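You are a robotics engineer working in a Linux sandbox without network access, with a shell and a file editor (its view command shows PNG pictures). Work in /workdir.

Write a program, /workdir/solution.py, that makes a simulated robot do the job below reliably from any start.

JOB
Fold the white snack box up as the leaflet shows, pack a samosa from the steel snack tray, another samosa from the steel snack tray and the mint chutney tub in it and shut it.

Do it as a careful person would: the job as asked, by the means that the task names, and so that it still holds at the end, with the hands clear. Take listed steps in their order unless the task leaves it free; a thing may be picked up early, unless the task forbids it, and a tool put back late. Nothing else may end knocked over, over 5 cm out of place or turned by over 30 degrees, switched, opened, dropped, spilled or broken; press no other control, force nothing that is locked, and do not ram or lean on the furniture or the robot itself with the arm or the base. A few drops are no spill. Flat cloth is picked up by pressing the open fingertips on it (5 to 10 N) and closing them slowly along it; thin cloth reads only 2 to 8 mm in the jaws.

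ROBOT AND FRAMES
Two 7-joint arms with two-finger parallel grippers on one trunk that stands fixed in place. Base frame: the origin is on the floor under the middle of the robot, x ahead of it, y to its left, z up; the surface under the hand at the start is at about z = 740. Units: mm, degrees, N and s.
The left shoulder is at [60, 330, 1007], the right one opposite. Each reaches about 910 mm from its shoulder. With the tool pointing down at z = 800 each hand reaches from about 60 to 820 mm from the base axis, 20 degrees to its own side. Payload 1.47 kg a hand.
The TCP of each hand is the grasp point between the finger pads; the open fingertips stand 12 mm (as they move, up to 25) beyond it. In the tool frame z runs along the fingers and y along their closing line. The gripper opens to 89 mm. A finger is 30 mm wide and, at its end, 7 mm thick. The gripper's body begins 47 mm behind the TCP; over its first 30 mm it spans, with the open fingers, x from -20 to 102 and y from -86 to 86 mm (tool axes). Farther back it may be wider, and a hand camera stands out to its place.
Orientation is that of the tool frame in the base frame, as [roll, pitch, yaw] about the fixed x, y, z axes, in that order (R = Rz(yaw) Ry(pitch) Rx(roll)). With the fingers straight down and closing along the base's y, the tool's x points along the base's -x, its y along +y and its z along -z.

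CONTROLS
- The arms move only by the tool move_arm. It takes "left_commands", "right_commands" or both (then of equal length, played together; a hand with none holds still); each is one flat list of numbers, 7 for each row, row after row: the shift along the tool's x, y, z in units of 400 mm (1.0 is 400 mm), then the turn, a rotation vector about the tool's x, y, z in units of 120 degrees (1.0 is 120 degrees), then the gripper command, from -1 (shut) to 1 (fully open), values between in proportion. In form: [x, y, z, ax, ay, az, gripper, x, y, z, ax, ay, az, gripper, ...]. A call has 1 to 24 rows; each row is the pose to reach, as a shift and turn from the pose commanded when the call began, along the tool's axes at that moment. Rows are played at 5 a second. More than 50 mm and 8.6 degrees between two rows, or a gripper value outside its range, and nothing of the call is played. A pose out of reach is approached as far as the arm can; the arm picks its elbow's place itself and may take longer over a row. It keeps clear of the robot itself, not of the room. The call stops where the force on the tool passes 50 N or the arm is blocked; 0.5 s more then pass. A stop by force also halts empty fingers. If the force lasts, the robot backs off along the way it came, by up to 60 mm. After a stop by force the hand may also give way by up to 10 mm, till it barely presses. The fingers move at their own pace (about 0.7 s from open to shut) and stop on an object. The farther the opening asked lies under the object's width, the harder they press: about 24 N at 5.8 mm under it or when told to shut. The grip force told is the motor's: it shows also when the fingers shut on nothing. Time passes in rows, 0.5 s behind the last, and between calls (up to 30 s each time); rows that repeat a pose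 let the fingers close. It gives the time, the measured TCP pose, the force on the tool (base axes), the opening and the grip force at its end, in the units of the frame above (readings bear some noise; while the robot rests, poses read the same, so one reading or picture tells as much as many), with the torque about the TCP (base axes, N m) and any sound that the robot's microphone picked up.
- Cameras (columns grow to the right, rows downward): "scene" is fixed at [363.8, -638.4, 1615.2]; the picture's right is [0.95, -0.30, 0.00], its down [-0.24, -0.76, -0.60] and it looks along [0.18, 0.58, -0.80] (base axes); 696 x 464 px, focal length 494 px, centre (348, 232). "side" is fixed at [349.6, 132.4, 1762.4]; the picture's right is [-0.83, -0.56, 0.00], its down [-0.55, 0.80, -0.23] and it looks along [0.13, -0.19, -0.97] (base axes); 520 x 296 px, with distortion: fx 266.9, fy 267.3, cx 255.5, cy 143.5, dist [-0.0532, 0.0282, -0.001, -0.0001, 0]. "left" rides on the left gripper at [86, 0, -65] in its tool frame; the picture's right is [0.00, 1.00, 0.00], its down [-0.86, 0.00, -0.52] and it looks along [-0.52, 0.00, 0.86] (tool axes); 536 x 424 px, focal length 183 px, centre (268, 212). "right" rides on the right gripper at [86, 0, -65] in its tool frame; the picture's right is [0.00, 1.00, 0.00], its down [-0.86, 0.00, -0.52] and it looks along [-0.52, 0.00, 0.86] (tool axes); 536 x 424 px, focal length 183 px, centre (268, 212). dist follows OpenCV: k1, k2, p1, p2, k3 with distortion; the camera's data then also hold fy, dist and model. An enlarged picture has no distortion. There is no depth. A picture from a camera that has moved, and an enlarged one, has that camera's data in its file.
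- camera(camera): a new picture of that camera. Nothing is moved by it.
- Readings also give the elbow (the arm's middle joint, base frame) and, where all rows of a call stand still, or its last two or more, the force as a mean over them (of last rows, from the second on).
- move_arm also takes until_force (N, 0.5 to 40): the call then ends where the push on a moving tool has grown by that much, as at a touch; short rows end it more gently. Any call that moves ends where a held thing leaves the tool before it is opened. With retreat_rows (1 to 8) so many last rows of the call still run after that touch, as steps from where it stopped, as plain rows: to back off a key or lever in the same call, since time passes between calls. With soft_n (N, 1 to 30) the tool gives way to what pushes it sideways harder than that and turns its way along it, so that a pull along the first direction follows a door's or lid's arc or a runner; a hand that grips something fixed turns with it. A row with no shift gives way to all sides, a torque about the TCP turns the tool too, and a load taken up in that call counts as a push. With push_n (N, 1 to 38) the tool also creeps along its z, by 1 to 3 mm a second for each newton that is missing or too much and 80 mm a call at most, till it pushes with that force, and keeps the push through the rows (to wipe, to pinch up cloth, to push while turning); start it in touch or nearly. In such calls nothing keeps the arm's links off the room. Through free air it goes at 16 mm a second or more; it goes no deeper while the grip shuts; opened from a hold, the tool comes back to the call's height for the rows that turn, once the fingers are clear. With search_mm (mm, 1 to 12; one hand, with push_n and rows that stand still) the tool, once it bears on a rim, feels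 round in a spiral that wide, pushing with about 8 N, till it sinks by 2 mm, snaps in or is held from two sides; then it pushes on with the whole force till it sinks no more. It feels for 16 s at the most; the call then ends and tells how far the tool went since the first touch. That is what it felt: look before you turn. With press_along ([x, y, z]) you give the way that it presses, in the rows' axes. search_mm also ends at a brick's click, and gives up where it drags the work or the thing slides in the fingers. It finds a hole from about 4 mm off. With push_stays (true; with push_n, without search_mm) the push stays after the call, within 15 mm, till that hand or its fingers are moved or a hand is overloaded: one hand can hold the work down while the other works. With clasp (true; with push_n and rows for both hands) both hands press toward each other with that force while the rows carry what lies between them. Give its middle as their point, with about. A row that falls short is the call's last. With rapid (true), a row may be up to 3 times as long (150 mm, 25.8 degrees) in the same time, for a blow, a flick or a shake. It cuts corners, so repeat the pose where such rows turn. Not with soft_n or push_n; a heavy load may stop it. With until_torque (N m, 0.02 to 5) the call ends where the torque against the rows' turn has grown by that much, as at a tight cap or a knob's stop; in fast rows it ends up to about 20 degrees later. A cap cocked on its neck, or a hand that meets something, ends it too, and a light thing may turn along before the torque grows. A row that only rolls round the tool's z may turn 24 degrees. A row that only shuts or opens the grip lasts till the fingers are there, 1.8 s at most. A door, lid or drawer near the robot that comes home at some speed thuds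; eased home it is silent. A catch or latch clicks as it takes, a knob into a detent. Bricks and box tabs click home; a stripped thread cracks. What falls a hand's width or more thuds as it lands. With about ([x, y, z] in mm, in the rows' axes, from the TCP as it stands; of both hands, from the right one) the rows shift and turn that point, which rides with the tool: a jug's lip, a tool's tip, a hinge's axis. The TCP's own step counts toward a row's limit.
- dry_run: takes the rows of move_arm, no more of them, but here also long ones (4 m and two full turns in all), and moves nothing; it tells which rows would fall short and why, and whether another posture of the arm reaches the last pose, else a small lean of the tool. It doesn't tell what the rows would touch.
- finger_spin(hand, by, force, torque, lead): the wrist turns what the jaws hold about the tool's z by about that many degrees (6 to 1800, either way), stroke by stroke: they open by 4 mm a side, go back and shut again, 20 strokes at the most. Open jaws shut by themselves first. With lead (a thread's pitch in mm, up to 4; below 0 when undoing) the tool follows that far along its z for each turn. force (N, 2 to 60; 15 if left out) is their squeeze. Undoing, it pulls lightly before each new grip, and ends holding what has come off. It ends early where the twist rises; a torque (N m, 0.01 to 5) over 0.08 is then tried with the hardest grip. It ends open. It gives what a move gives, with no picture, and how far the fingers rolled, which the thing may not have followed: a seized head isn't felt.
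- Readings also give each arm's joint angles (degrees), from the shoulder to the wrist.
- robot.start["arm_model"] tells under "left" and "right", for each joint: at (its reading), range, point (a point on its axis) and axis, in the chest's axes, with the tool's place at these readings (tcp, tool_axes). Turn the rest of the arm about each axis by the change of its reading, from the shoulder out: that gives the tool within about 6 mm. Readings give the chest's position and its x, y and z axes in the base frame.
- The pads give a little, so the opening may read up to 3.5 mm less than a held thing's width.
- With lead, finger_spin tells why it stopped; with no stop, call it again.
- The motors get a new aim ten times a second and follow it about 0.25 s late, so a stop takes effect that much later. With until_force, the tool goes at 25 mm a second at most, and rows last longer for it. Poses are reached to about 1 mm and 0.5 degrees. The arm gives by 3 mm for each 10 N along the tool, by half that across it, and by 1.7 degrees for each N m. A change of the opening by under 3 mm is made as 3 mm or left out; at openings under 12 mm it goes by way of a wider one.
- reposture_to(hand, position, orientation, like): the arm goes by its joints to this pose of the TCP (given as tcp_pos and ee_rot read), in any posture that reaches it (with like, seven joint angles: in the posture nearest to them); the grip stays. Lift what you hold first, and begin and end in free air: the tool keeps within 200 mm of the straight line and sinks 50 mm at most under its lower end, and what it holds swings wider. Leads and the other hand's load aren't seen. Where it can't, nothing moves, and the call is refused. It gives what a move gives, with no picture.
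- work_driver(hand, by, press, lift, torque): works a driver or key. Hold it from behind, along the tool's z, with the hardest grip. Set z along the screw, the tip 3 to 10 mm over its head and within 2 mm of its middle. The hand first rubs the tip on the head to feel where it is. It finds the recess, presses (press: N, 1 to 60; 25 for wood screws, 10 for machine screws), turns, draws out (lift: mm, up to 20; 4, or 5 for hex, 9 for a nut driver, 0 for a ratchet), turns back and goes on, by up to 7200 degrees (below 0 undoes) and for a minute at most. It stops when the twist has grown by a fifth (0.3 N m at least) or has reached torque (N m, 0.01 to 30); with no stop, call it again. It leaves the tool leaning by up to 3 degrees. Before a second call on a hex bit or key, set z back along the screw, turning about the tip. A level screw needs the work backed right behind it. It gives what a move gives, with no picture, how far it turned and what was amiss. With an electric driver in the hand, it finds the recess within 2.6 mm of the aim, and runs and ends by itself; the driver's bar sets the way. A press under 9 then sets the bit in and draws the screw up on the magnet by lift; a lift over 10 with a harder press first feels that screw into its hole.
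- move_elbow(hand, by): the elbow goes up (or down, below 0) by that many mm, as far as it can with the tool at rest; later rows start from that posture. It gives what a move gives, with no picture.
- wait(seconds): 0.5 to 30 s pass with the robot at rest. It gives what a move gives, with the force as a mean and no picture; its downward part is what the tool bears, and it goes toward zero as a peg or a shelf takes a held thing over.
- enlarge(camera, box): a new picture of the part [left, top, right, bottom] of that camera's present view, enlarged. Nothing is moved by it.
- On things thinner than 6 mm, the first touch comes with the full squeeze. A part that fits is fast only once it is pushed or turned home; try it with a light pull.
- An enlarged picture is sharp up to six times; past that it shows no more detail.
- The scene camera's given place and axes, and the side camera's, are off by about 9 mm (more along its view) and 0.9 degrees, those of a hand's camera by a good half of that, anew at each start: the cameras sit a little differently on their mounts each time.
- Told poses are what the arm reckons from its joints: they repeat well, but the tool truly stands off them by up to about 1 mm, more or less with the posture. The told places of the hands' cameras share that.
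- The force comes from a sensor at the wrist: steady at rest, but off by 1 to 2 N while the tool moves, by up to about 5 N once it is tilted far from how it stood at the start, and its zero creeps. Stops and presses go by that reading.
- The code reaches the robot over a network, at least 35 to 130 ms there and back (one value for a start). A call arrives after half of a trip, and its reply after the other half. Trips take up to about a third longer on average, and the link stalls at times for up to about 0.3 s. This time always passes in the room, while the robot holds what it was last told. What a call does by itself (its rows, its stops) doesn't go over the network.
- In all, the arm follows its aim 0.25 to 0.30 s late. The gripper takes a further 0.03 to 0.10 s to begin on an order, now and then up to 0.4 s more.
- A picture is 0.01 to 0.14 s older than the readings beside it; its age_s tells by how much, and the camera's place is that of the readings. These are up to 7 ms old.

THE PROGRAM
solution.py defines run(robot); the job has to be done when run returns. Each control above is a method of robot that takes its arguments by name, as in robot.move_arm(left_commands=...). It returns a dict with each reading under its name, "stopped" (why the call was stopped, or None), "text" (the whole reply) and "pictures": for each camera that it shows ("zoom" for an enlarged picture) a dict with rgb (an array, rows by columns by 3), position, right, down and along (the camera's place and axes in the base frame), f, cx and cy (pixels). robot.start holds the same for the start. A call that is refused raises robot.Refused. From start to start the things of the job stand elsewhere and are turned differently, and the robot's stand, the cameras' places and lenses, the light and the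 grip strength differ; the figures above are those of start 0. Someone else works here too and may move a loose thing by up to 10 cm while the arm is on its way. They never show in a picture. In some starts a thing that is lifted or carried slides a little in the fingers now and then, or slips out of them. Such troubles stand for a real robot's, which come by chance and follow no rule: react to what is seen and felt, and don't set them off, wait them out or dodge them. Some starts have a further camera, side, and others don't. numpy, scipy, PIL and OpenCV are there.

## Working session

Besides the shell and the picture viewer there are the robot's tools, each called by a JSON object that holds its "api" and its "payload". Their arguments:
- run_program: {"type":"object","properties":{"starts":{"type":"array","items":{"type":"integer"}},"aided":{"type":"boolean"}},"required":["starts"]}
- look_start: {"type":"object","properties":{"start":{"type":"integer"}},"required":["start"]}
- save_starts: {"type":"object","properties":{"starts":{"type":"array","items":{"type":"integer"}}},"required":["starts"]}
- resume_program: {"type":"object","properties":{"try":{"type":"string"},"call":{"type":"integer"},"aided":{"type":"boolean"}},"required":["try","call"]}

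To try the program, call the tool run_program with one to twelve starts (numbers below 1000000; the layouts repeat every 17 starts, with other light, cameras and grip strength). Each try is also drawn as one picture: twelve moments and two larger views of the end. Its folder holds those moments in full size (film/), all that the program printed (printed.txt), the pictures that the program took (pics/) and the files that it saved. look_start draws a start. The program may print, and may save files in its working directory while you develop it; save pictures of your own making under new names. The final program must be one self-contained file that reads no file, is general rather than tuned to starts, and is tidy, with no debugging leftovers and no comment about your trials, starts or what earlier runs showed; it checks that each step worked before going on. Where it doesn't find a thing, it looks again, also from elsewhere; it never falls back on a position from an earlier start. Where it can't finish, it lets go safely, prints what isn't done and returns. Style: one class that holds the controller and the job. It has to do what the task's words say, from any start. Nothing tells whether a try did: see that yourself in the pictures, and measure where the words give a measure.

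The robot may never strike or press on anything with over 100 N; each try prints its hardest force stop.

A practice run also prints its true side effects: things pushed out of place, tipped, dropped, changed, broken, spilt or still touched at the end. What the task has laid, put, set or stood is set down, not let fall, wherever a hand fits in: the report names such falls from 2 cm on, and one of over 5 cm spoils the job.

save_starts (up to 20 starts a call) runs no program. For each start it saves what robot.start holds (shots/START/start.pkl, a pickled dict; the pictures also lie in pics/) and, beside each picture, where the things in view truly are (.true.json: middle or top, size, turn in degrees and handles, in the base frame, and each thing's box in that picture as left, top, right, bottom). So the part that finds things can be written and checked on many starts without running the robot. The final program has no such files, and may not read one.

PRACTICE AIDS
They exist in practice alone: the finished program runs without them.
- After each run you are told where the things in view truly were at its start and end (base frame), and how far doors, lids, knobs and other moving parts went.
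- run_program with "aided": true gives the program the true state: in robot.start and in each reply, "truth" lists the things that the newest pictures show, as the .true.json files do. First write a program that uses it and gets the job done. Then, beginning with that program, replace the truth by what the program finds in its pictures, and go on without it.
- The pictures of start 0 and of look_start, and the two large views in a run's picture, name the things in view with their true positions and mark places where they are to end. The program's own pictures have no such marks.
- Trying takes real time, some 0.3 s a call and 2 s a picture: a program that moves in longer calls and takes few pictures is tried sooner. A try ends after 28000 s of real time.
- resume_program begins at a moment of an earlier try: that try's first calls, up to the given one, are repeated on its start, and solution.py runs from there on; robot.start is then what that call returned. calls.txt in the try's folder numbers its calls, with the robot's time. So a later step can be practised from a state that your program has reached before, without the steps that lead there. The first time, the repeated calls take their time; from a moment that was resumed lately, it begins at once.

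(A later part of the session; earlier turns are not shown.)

View /workdir/v/a.png

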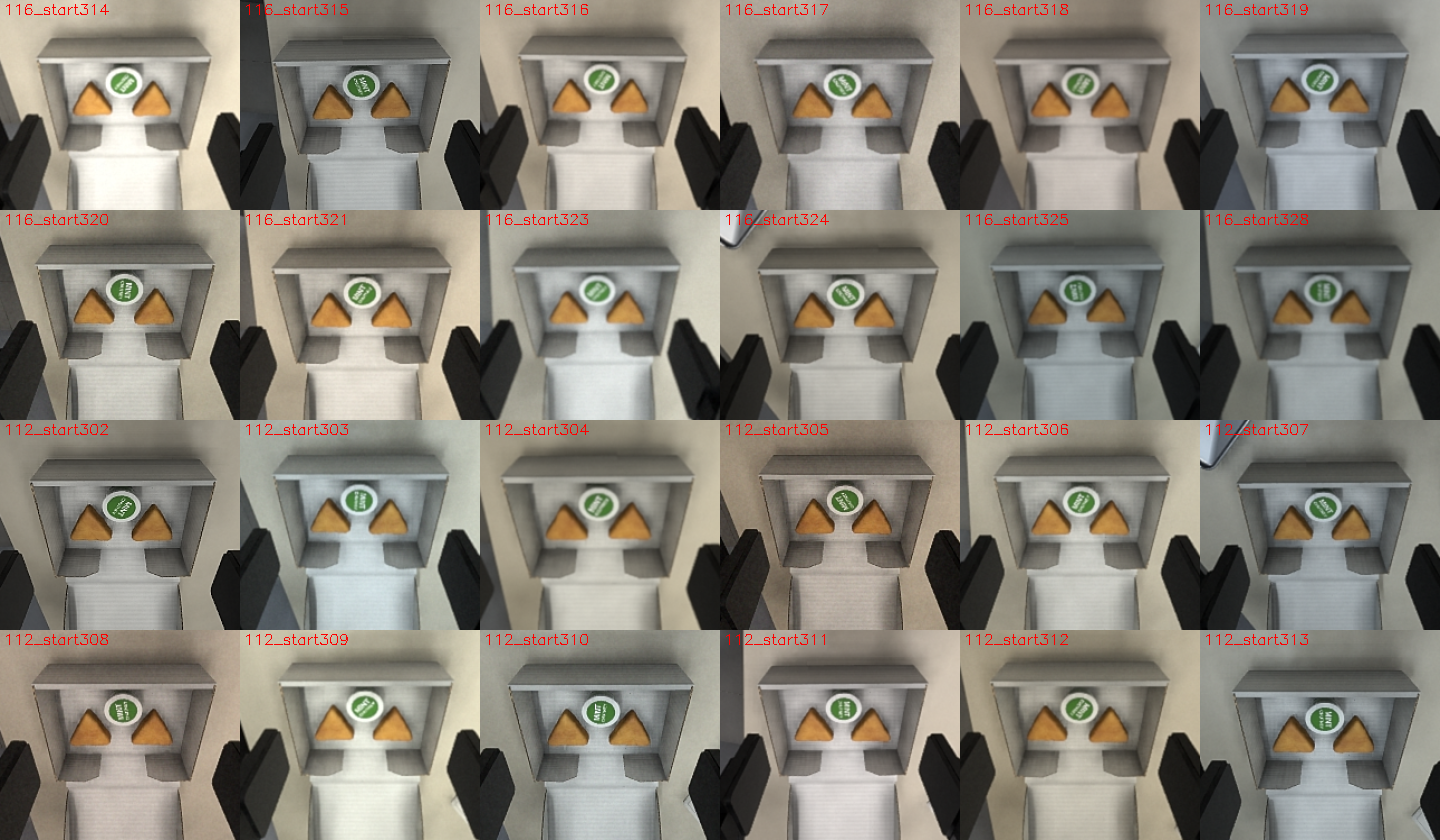

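{"api": "run_program", "payload": {"starts": [322,326,327,329,330]}}

```text
start 322: the program ran to its end; ended at 781 s after 374 calls; force stops 0; side effects: none; picture: runs/117_start322/film.png
truly, at the start (base frame, mm): white snack box middle [473.0, -171.0, 741.0], turned 171.0 degrees; samosa middle [618.0, 134.0, 754.0], turned 166.0 degrees; white snack box inside top [473.0, -172.0, 742.0], turned 171.0 degrees; samosa middle [696.0, 164.0, 754.0], turned 116.0 degrees; mint chutney tub middle [532.0, 111.0, 756.0], turned 108.0 degrees; white snack box back wall middle [457.0, -278.0, 741.0], turned to -0.0 degrees (shut 90.0, open 0.0); white snack box right side middle [350.0, -153.0, 741.0], turned to -0.0 degrees (shut 90.0, open 0.0); white snack box right back ear middle [335.0, -258.0, 741.0], turned to 0.0 degrees (shut 90.0, open 0.0); white snack box inner wall middle [498.0, -5.0, 741.0], turned to 0.0 degrees (shut 90.0, open 0.0); steel snack tray middle [618.0, 140.0, 746.0], turned 108.0 degrees; white snack box wall top middle [494.0, -35.0, 741.0], turned to 0.0 degrees (shut 90.0, open 0.0); white snack box right front ear middle [366.0, -47.0, 741.0], turned to -0.0 degrees (shut 90.0, open 0.0); white snack box front wall middle [489.0, -65.0, 741.0], turned to -0.0 degrees (shut 90.0, open 0.0); white snack box lid middle [441.0, -381.0, 741.0], turned to 0.0 degrees (shut 90.0, open 0.0); white snack box right lid wing middle [328.0, -367.0, 741.0], turned to 0.0 degrees (shut 90.0, open 0.0); white snack box left side middle [596.0, -190.0, 741.0], turned to 0.0 degrees (shut 90.0, open 0.0)
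truly, at the end (base frame, mm): white snack box middle [418.0, -163.0, 741.0], turned -179.0 degrees; samosa middle [376.0, -188.0, 752.0], turned -120.0 degrees; white snack box inside top [418.0, -164.0, 742.0], turned -179.0 degrees; samosa middle [456.0, -188.0, 752.0], turned 120.0 degrees; mint chutney tub middle [417.0, -140.0, 754.0], turned 123.0 degrees; white snack box wall top middle [417.0, -85.0, 797.0], turned to 87.7 degrees (shut 90.0, open 0.0); white snack box front wall middle [417.0, -83.0, 769.0], turned to 89.5 degrees (shut 90.0, open 0.0); white snack box lid flap middle [417.0, -91.0, 772.0], turned to 87.4 degrees (shut 90.0, open 0.0); white snack box inner wall middle [417.0, -88.0, 770.0], turned to 91.6 degrees (shut 90.0, open 0.0); white snack box left front ear middle [484.0, -84.0, 769.0], turned to 89.6 degrees (shut 90.0, open 0.0); white snack box right front ear middle [351.0, -86.0, 768.0], turned to 89.6 degrees (shut 90.0, open 0.0); white snack box lid middle [418.0, -168.0, 796.0], turned to 92.5 degrees (shut 90.0, open 0.0); white snack box left lid wing middle [508.0, -164.0, 775.0], turned to 96.1 degrees (shut 90.0, open 0.0); white snack box right lid wing middle [327.0, -165.0, 775.0], turned to 95.4 degrees (shut 90.0, open 0.0); white snack box left side middle [514.0, -162.0, 769.0], turned to 89.4 degrees (shut 90.0, open 0.0); white snack box right side middle [322.0, -163.0, 769.0], turned to 90.8 degrees (shut 90.0, open 0.0)
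truly, parts that move: white snack box back wall turns from 90 (shut) to 0 (open) degrees: -0 at the start, -0 to 90.4 on the way, 87.9 at the end; white snack box right side turns from 90 (shut) to 0 (open) degrees: -0 at the start, -0 to 155.2 on the way, 90.8 at the end; white snack box right back ear turns from 90 (shut) to 0 (open) degrees: 0 at the start, -49.5 to 153.8 on the way, 89.6 at the end; white snack box inner wall turns from 90 (shut) to 0 (open) degrees: 0 at the start, 0 to 139 on the way, 91.6 at the end; white snack box wall top turns from 90 (shut) to 0 (open) degrees: 0 at the start, 0 to 91.1 on the way, 87.7 at the end; white snack box right front ear turns from 90 (shut) to 0 (open) degrees: -0 at the start, -49.6 to 153.6 on the way, 89.6 at the end; white snack box front wall turns from 90 (shut) to 0 (open) degrees: -0 at the start, -0.1 to 90.6 on the way, 89.5 at the end; white snack box lid turns from 90 (shut) to 0 (open) degrees: 0 at the start, -1.7 to 92.5 on the way, 92.5 at the end
The box is folded, packed and shut.

start 326: the program ran to its end; ended at 810 s after 374 calls; force stops 0; side effects: none; picture: runs/117_start326/film.png
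truly, at the start (base frame, mm): white snack box middle [382.0, -186.0, 741.0], turned -174.0 degrees; samosa middle [564.0, 197.0, 754.0], turned 92.0 degrees; white snack box inside top [382.0, -187.0, 742.0], turned -174.0 degrees; samosa middle [615.0, 131.0, 754.0], turned 42.0 degrees; mint chutney tub middle [520.0, 274.0, 756.0], turned 34.0 degrees; steel snack tray middle [570.0, 199.0, 746.0], turned 34.0 degrees; white snack box left side middle [506.0, -173.0, 741.0], turned to 0.0 degrees (shut 90.0, open 0.0); white snack box front wall middle [371.0, -79.0, 741.0], turned to -0.0 degrees (shut 90.0, open 0.0); white snack box back wall middle [394.0, -293.0, 741.0], turned to -0.0 degrees (shut 90.0, open 0.0); white snack box left front ear middle [494.0, -67.0, 741.0], turned to -0.0 degrees (shut 90.0, open 0.0); white snack box left back ear middle [517.0, -278.0, 741.0], turned to 0.0 degrees (shut 90.0, open 0.0); white snack box wall top middle [368.0, -48.0, 741.0], turned to -0.0 degrees (shut 90.0, open 0.0); white snack box inner wall middle [364.0, -19.0, 741.0], turned to -0.0 degrees (shut 90.0, open 0.0); white snack box right side middle [259.0, -199.0, 741.0], turned to -0.0 degrees (shut 90.0, open 0.0); snack box leaflet middle [709.0, -205.0, 873.0], turned -101.0 degrees; white snack box right front ear middle [248.0, -93.0, 741.0], turned to -0.0 degrees (shut 90.0, open 0.0)
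truly, at the end (base frame, mm): white snack box middle [396.0, -175.0, 741.0], turned -177.0 degrees; white snack box inside top [396.0, -176.0, 742.0], turned -177.0 degrees; mint chutney tub middle [394.0, -152.0, 754.0], turned 67.0 degrees; white snack box wall top middle [391.0, -97.0, 797.0], turned to 85.0 degrees (shut 90.0, open 0.0); white snack box lid flap middle [392.0, -104.0, 774.0], turned to 88.1 degrees (shut 90.0, open 0.0); white snack box front wall middle [391.0, -95.0, 769.0], turned to 89.5 degrees (shut 90.0, open 0.0); white snack box inner wall middle [391.0, -100.0, 770.0], turned to 94.2 degrees (shut 90.0, open 0.0); white snack box right front ear middle [325.0, -101.0, 769.0], turned to 89.6 degrees (shut 90.0, open 0.0); white snack box left front ear middle [458.0, -94.0, 769.0], turned to 89.6 degrees (shut 90.0, open 0.0); white snack box lid middle [396.0, -180.0, 797.0], turned to 91.8 degrees (shut 90.0, open 0.0); white snack box right lid wing middle [306.0, -182.0, 776.0], turned to 96.1 degrees (shut 90.0, open 0.0); white snack box left lid wing middle [486.0, -171.0, 776.0], turned to 95.8 degrees (shut 90.0, open 0.0); white snack box right side middle [300.0, -180.0, 769.0], turned to 89.8 degrees (shut 90.0, open 0.0); white snack box left side middle [491.0, -169.0, 769.0], turned to 90.0 degrees (shut 90.0, open 0.0); white snack box back wall middle [400.0, -255.0, 769.0], turned to 87.9 degrees (shut 90.0, open 0.0); white snack box right back ear middle [333.0, -256.0, 769.0], turned to 89.5 degrees (shut 90.0, open 0.0)
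truly, parts that move: white snack box left side turns from 90 (shut) to 0 (open) degrees: 0 at the start, 0 to 154.3 on the way, 90 at the end; white snack box front wall turns from 90 (shut) to 0 (open) degrees: -0 at the start, -0.1 to 90.5 on the way, 89.5 at the end; white snack box back wall turns from 90 (shut) to 0 (open) degrees: -0 at the start, -0.1 to 90.4 on the way, 87.9 at the end; white snack box left front ear turns from 90 (shut) to 0 (open) degrees: -0 at the start, -45.8 to 153.1 on the way, 89.6 at the end; white snack box left back ear turns from 90 (shut) to 0 (open) degrees: 0 at the start, -45.8 to 154.6 on the way, 89.5 at the end; white snack box wall top turns from 90 (shut) to 0 (open) degrees: -0 at the start, -0 to 90.9 on the way, 85 at the end; white snack box inner wall turns from 90 (shut) to 0 (open) degrees: -0 at the start, -0 to 140 on the way, 94.2 at the end; white snack box right side turns from 90 (shut) to 0 (open) degrees: -0 at the start, -0 to 155.5 on the way, 89.8 at the end
The box is folded, packed and shut.

start 327: the program ran to its end; ended at 785 s after 373 calls; force stops 0; side effects: none; picture: runs/117_start327/film.png
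truly, at the start (base frame, mm): white snack box middle [408.0, -214.0, 741.0], turned -175.0 degrees; samosa middle [552.0, 200.0, 754.0], turned 127.0 degrees; white snack box inside top [408.0, -216.0, 742.0], turned -175.0 degrees; samosa middle [632.0, 175.0, 754.0], turned 77.0 degrees; mint chutney tub middle [472.0, 237.0, 756.0], turned 69.0 degrees; steel snack tray middle [556.0, 205.0, 746.0], turned 69.0 degrees; white snack box front wall middle [398.0, -107.0, 741.0], turned to -0.0 degrees (shut 90.0, open 0.0); white snack box left side middle [532.0, -203.0, 741.0], turned to 0.0 degrees (shut 90.0, open 0.0); white snack box wall top middle [395.0, -77.0, 741.0], turned to 0.0 degrees (shut 90.0, open 0.0); white snack box back wall middle [418.0, -322.0, 741.0], turned to -0.0 degrees (shut 90.0, open 0.0); white snack box right side middle [284.0, -226.0, 741.0], turned to -0.0 degrees (shut 90.0, open 0.0); white snack box left front ear middle [521.0, -97.0, 741.0], turned to -0.0 degrees (shut 90.0, open 0.0); white snack box inner wall middle [392.0, -47.0, 741.0], turned to 0.0 degrees (shut 90.0, open 0.0); white snack box right front ear middle [275.0, -120.0, 741.0], turned to -0.0 degrees (shut 90.0, open 0.0); white snack box left back ear middle [541.0, -309.0, 741.0], turned to 0.0 degrees (shut 90.0, open 0.0); white snack box right back ear middle [295.0, -332.0, 741.0], turned to 0.0 degrees (shut 90.0, open 0.0)
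truly, at the end (base frame, mm): white snack box middle [402.0, -170.0, 741.0], turned -178.0 degrees; samosa middle [362.0, -197.0, 752.0], turned -118.0 degrees; white snack box inside top [402.0, -172.0, 742.0], turned -178.0 degrees; samosa middle [446.0, -183.0, 752.0], turned 1.0 degrees; mint chutney tub middle [400.0, -148.0, 754.0], turned 86.0 degrees; white snack box wall top middle [398.0, -93.0, 797.0], turned to 87.8 degrees (shut 90.0, open 0.0); white snack box lid flap middle [399.0, -99.0, 773.0], turned to 87.9 degrees (shut 90.0, open 0.0); white snack box front wall middle [398.0, -91.0, 769.0], turned to 89.5 degrees (shut 90.0, open 0.0); white snack box inner wall middle [399.0, -96.0, 770.0], turned to 91.5 degrees (shut 90.0, open 0.0); white snack box right front ear middle [332.0, -96.0, 769.0], turned to 89.6 degrees (shut 90.0, open 0.0); white snack box left front ear middle [465.0, -90.0, 769.0], turned to 89.6 degrees (shut 90.0, open 0.0); white snack box lid middle [402.0, -176.0, 797.0], turned to 92.0 degrees (shut 90.0, open 0.0); white snack box left lid wing middle [492.0, -168.0, 775.0], turned to 95.2 degrees (shut 90.0, open 0.0); white snack box right side middle [306.0, -174.0, 769.0], turned to 90.1 degrees (shut 90.0, open 0.0); white snack box left side middle [498.0, -166.0, 769.0], turned to 89.8 degrees (shut 90.0, open 0.0); white snack box back wall middle [405.0, -251.0, 769.0], turned to 87.9 degrees (shut 90.0, open 0.0)
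truly, parts that move: white snack box front wall turns from 90 (shut) to 0 (open) degrees: -0 at the start, -0.1 to 90.6 on the way, 89.5 at the end; white snack box left side turns from 90 (shut) to 0 (open) degrees: 0 at the start, 0 to 154.7 on the way, 89.8 at the end; white snack box wall top turns from 90 (shut) to 0 (open) degrees: 0 at the start, -0.6 to 91.2 on the way, 87.8 at the end; white snack box back wall turns from 90 (shut) to 0 (open) degrees: -0 at the start, -0 to 90.4 on the way, 87.9 at the end; white snack box right side turns from 90 (shut) to 0 (open) degrees: -0 at the start, -0 to 154.4 on the way, 90.1 at the end; white snack box left front ear turns from 90 (shut) to 0 (open) degrees: -0 at the start, -47.4 to 153.5 on the way, 89.6 at the end; white snack box inner wall turns from 90 (shut) to 0 (open) degrees: 0 at the start, 0 to 141.4 on the way, 91.5 at the end; white snack box right front ear turns from 90 (shut) to 0 (open) degrees: -0 at the start, -46.6 to 153.7 on the way, 89.6 at the end
The box is folded, packed and shut.

start 329: the program ran to its end; ended at 796 s after 372 calls; force stops 0; side effects: none; picture: runs/117_start329/film.png
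truly, at the start (base frame, mm): white snack box middle [595.0, -82.0, 741.0], turned -174.0 degrees; samosa middle [689.0, 252.0, 754.0], turned -130.0 degrees; white snack box inside top [595.0, -83.0, 742.0], turned -174.0 degrees; samosa middle [748.0, 193.0, 754.0], turned -80.0 degrees; mint chutney tub middle [803.0, 123.0, 756.0], turned -138.0 degrees; white snack box right back ear middle [482.0, -200.0, 741.0], turned to 0.0 degrees (shut 90.0, open 0.0); white snack box right side middle [472.0, -94.0, 741.0], turned to -0.0 degrees (shut 90.0, open 0.0); white snack box right lid wing middle [502.0, -308.0, 741.0], turned to 0.0 degrees (shut 90.0, open 0.0); white snack box back wall middle [606.0, -189.0, 741.0], turned to -0.0 degrees (shut 90.0, open 0.0); white snack box right front ear middle [462.0, 12.0, 741.0], turned to -0.0 degrees (shut 90.0, open 0.0); roti cloth middle [606.0, 531.0, 753.0], its own corners [[530.0, 536.0, 741.0], [606.0, 578.0, 741.0], [732.0, 582.0, 741.0], [619.0, 481.0, 741.0]], 30% lying open; white snack box lid middle [616.0, -293.0, 741.0], turned to 0.0 degrees (shut 90.0, open 0.0); white snack box inner wall middle [579.0, 85.0, 741.0], turned to -0.0 degrees (shut 90.0, open 0.0); steel snack tray middle [743.0, 190.0, 746.0], turned -138.0 degrees; white snack box front wall middle [585.0, 25.0, 741.0], turned to -0.0 degrees (shut 90.0, open 0.0); white snack box wall top middle [582.0, 55.0, 741.0], turned to -0.0 degrees (shut 90.0, open 0.0)
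truly, at the end (base frame, mm): white snack box middle [504.0, -77.0, 741.0], turned -167.0 degrees; samosa middle [469.0, -111.0, 752.0], turned -108.0 degrees; white snack box inside top [504.0, -78.0, 742.0], turned -167.0 degrees; samosa middle [559.0, -90.0, 752.0], turned -107.0 degrees; mint chutney tub middle [496.0, -55.0, 754.0], turned -111.0 degrees; white snack box wall top middle [486.0, -1.0, 797.0], turned to 87.2 degrees (shut 90.0, open 0.0); white snack box lid flap middle [488.0, -7.0, 773.0], turned to 87.6 degrees (shut 90.0, open 0.0); white snack box front wall middle [486.0, 1.0, 769.0], turned to 89.5 degrees (shut 90.0, open 0.0); white snack box inner wall middle [487.0, -4.0, 770.0], turned to 92.1 degrees (shut 90.0, open 0.0); white snack box left front ear middle [551.0, 14.0, 769.0], turned to 89.6 degrees (shut 90.0, open 0.0); white snack box right front ear middle [421.0, -16.0, 769.0], turned to 89.6 degrees (shut 90.0, open 0.0); white snack box lid middle [505.0, -82.0, 797.0], turned to 92.3 degrees (shut 90.0, open 0.0); white snack box left lid wing middle [592.0, -58.0, 775.0], turned to 94.6 degrees (shut 90.0, open 0.0); white snack box right lid wing middle [416.0, -98.0, 775.0], turned to 95.4 degrees (shut 90.0, open 0.0); white snack box left side middle [597.0, -55.0, 769.0], turned to 90.1 degrees (shut 90.0, open 0.0); white snack box right side middle [410.0, -98.0, 769.0], turned to 89.4 degrees (shut 90.0, open 0.0)
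truly, parts that move: white snack box right back ear turns from 90 (shut) to 0 (open) degrees: 0 at the start, -42.5 to 154.7 on the way, 89.5 at the end; white snack box right side turns from 90 (shut) to 0 (open) degrees: -0 at the start, -0 to 153.5 on the way, 89.4 at the end; white snack box right lid wing turns from 90 (shut) to 0 (open) degrees: 0 at the start, 0 to 163.1 on the way, 95.4 at the end; white snack box back wall turns from 90 (shut) to 0 (open) degrees: -0 at the start, -0 to 90.4 on the way, 87.9 at the end; white snack box right front ear turns from 90 (shut) to 0 (open) degrees: -0 at the start, -42.6 to 154.2 on the way, 89.6 at the end; white snack box lid turns from 90 (shut) to 0 (open) degrees: 0 at the start, -1.7 to 92.5 on the way, 92.3 at the end; white snack box inner wall turns from 90 (shut) to 0 (open) degrees: -0 at the start, -0 to 138.6 on the way, 92.1 at the end; white snack box front wall turns from 90 (shut) to 0 (open) degrees: -0 at the start, -0.1 to 90.6 on the way, 89.5 at the end
The box is folded, packed and shut.

start 330: the program ran to its end; ended at 844 s after 392 calls; force stops 0; side effects: none; picture: runs/117_start330/film.png
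truly, at the start (base frame, mm): white snack box middle [461.0, -237.0, 741.0], turned 173.0 degrees; samosa middle [590.0, 116.0, 754.0], turned -46.0 degrees; white snack box inside top [461.0, -238.0, 742.0], turned 173.0 degrees; samosa middle [507.0, 131.0, 754.0], turned -96.0 degrees; mint chutney tub middle [674.0, 90.0, 756.0], turned -104.0 degrees; white snack box right side middle [338.0, -221.0, 741.0], turned to -0.0 degrees (shut 90.0, open 0.0); white snack box front wall middle [475.0, -130.0, 741.0], turned to -0.0 degrees (shut 90.0, open 0.0); white snack box right front ear middle [352.0, -115.0, 741.0], turned to -0.0 degrees (shut 90.0, open 0.0); white snack box wall top middle [479.0, -100.0, 741.0], turned to -0.0 degrees (shut 90.0, open 0.0); white snack box inner wall middle [483.0, -70.0, 741.0], turned to -0.0 degrees (shut 90.0, open 0.0); white snack box back wall middle [447.0, -343.0, 741.0], turned to -0.0 degrees (shut 90.0, open 0.0); white snack box right back ear middle [324.0, -326.0, 741.0], turned to 0.0 degrees (shut 90.0, open 0.0); white snack box left side middle [584.0, -253.0, 741.0], turned to 0.0 degrees (shut 90.0, open 0.0); white snack box left front ear middle [598.0, -147.0, 741.0], turned to -0.0 degrees (shut 90.0, open 0.0); white snack box left back ear middle [570.0, -358.0, 741.0], turned to 0.0 degrees (shut 90.0, open 0.0); snack box leaflet middle [728.0, -227.0, 873.0], turned -103.0 degrees
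truly, at the end (base frame, mm): white snack box middle [393.0, -174.0, 741.0], turned -177.0 degrees; samosa middle [343.0, -189.0, 752.0], turned 3.0 degrees; white snack box inside top [393.0, -175.0, 742.0], turned -177.0 degrees; samosa middle [437.0, -187.0, 752.0], turned 2.0 degrees; mint chutney tub middle [390.0, -152.0, 754.0], turned -71.0 degrees; white snack box wall top middle [390.0, -97.0, 797.0], turned to 88.2 degrees (shut 90.0, open 0.0); white snack box lid flap middle [390.0, -103.0, 774.0], turned to 88.2 degrees (shut 90.0, open 0.0); white snack box front wall middle [389.0, -95.0, 769.0], turned to 89.5 degrees (shut 90.0, open 0.0); white snack box inner wall middle [390.0, -100.0, 770.0], turned to 91.0 degrees (shut 90.0, open 0.0); white snack box right front ear middle [323.0, -100.0, 769.0], turned to 89.6 degrees (shut 90.0, open 0.0); white snack box left front ear middle [456.0, -94.0, 769.0], turned to 89.6 degrees (shut 90.0, open 0.0); white snack box lid middle [394.0, -180.0, 798.0], turned to 91.6 degrees (shut 90.0, open 0.0); white snack box right lid wing middle [303.0, -180.0, 776.0], turned to 95.8 degrees (shut 90.0, open 0.0); white snack box left lid wing middle [484.0, -171.0, 776.0], turned to 95.5 degrees (shut 90.0, open 0.0); white snack box right side middle [297.0, -179.0, 769.0], turned to 90.0 degrees (shut 90.0, open 0.0); white snack box left side middle [489.0, -170.0, 769.0], turned to 89.9 degrees (shut 90.0, open 0.0)
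truly, parts that move: white snack box right side turns from 90 (shut) to 0 (open) degrees: -0 at the start, -0 to 154.4 on the way, 90 at the end; white snack box front wall turns from 90 (shut) to 0 (open) degrees: -0 at the start, -0.1 to 90.6 on the way, 89.5 at the end; white snack box right front ear turns from 90 (shut) to 0 (open) degrees: -0 at the start, -46.7 to 154.6 on the way, 89.6 at the end; white snack box wall top turns from 90 (shut) to 0 (open) degrees: -0 at the start, -0 to 91.7 on the way, 88.2 at the end; white snack box inner wall turns from 90 (shut) to 0 (open) degrees: -0 at the start, -0 to 141.1 on the way, 91 at the end; white snack box back wall turns from 90 (shut) to 0 (open) degrees: -0 at the start, -0.1 to 90.4 on the way, 87.8 at the end; white snack box right back ear turns from 90 (shut) to 0 (open) degrees: 0 at the start, -46.7 to 153.7 on the way, 89.5 at the end; white snack box left side turns from 90 (shut) to 0 (open) degrees: 0 at the start, 0 to 154.2 on the way, 89.9 at the end
The box is folded, packed and shut.
```

```bash
cd /workdir; cmp solution.py runs/117_start326/solution.py && echo same; python3 - <<'E'
import cv2,glob,numpy as np
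a,b=[],[]
for d in sorted(glob.glob('runs/117_start*')):
    f=sorted(glob.glob(d+'/pics/*_left.png'))[-3]
    i=cv2.imread(f); h,w=i.shape[:2]
    c=cv2.resize(i[int(h*.36):int(h*.8),int(w*.3):int(w*.7)],(300,250),interpolation=cv2.INTER_AREA)
    cv2.putText(c,d[5:],(3,14),0,0.5,(0,0,255),1); a.append(c)
    b.append(cv2.resize(cv2.imread(sorted(glob.glob(d+'/film/*.png'))[-1]),(300,200),interpolation=cv2.INTER_AREA))
cv2.imwrite('v/a.png',np.vstack([np.hstack(a),np.hstack(b)]))
E
```

```text
same
```

View /workdir/v/a.png

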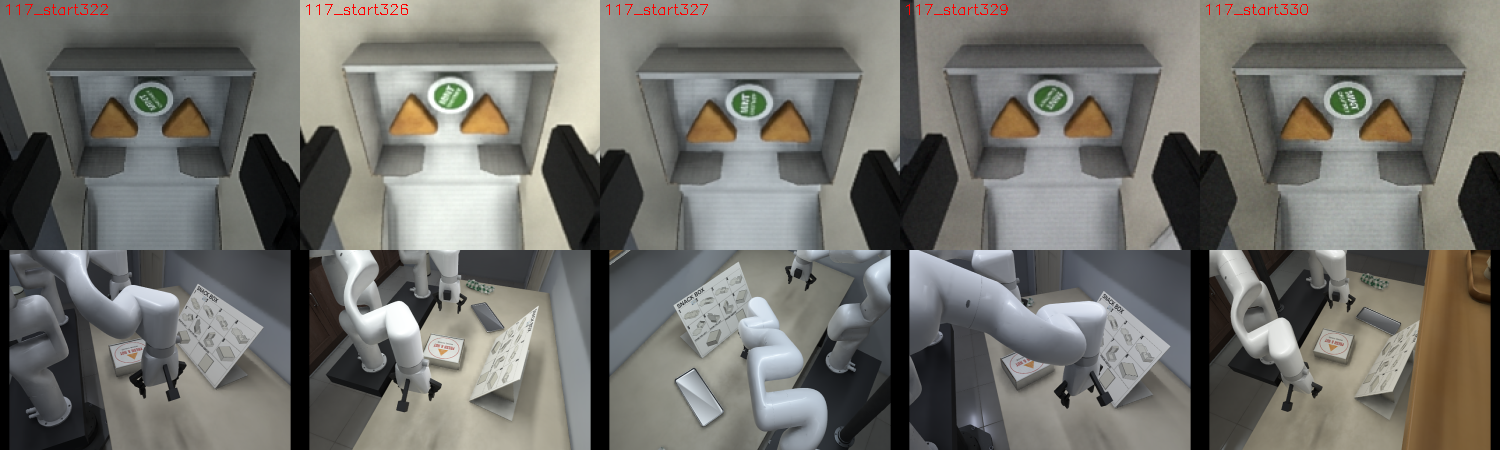

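```bash
cd /workdir; grep -H "Stopped" runs/075_*/printed.txt runs/100_*/printed.txt runs/106_*/printed.txt | cut -c1-220; cmp solution.py dev/final_v5.py && echo "solution.py is the clean file that ran"
```

```text
runs/075_start106/printed.txt:Stopped: the front wall would not lock. Not done: front wall, flap, far wing, near wing, back wall, packing, lid.
runs/075_start112/printed.txt:Stopped: the right arm fell short of its pose. Not done: sides, back ears, front ears, front wall, flap, far wing, near wing, back wall, packing, lid.
runs/106_start225/printed.txt:Stopped: the box was lost from sight. Not done: back wall, flap, far wing, near wing, packing, lid.
solution.py is the clean file that ran
```

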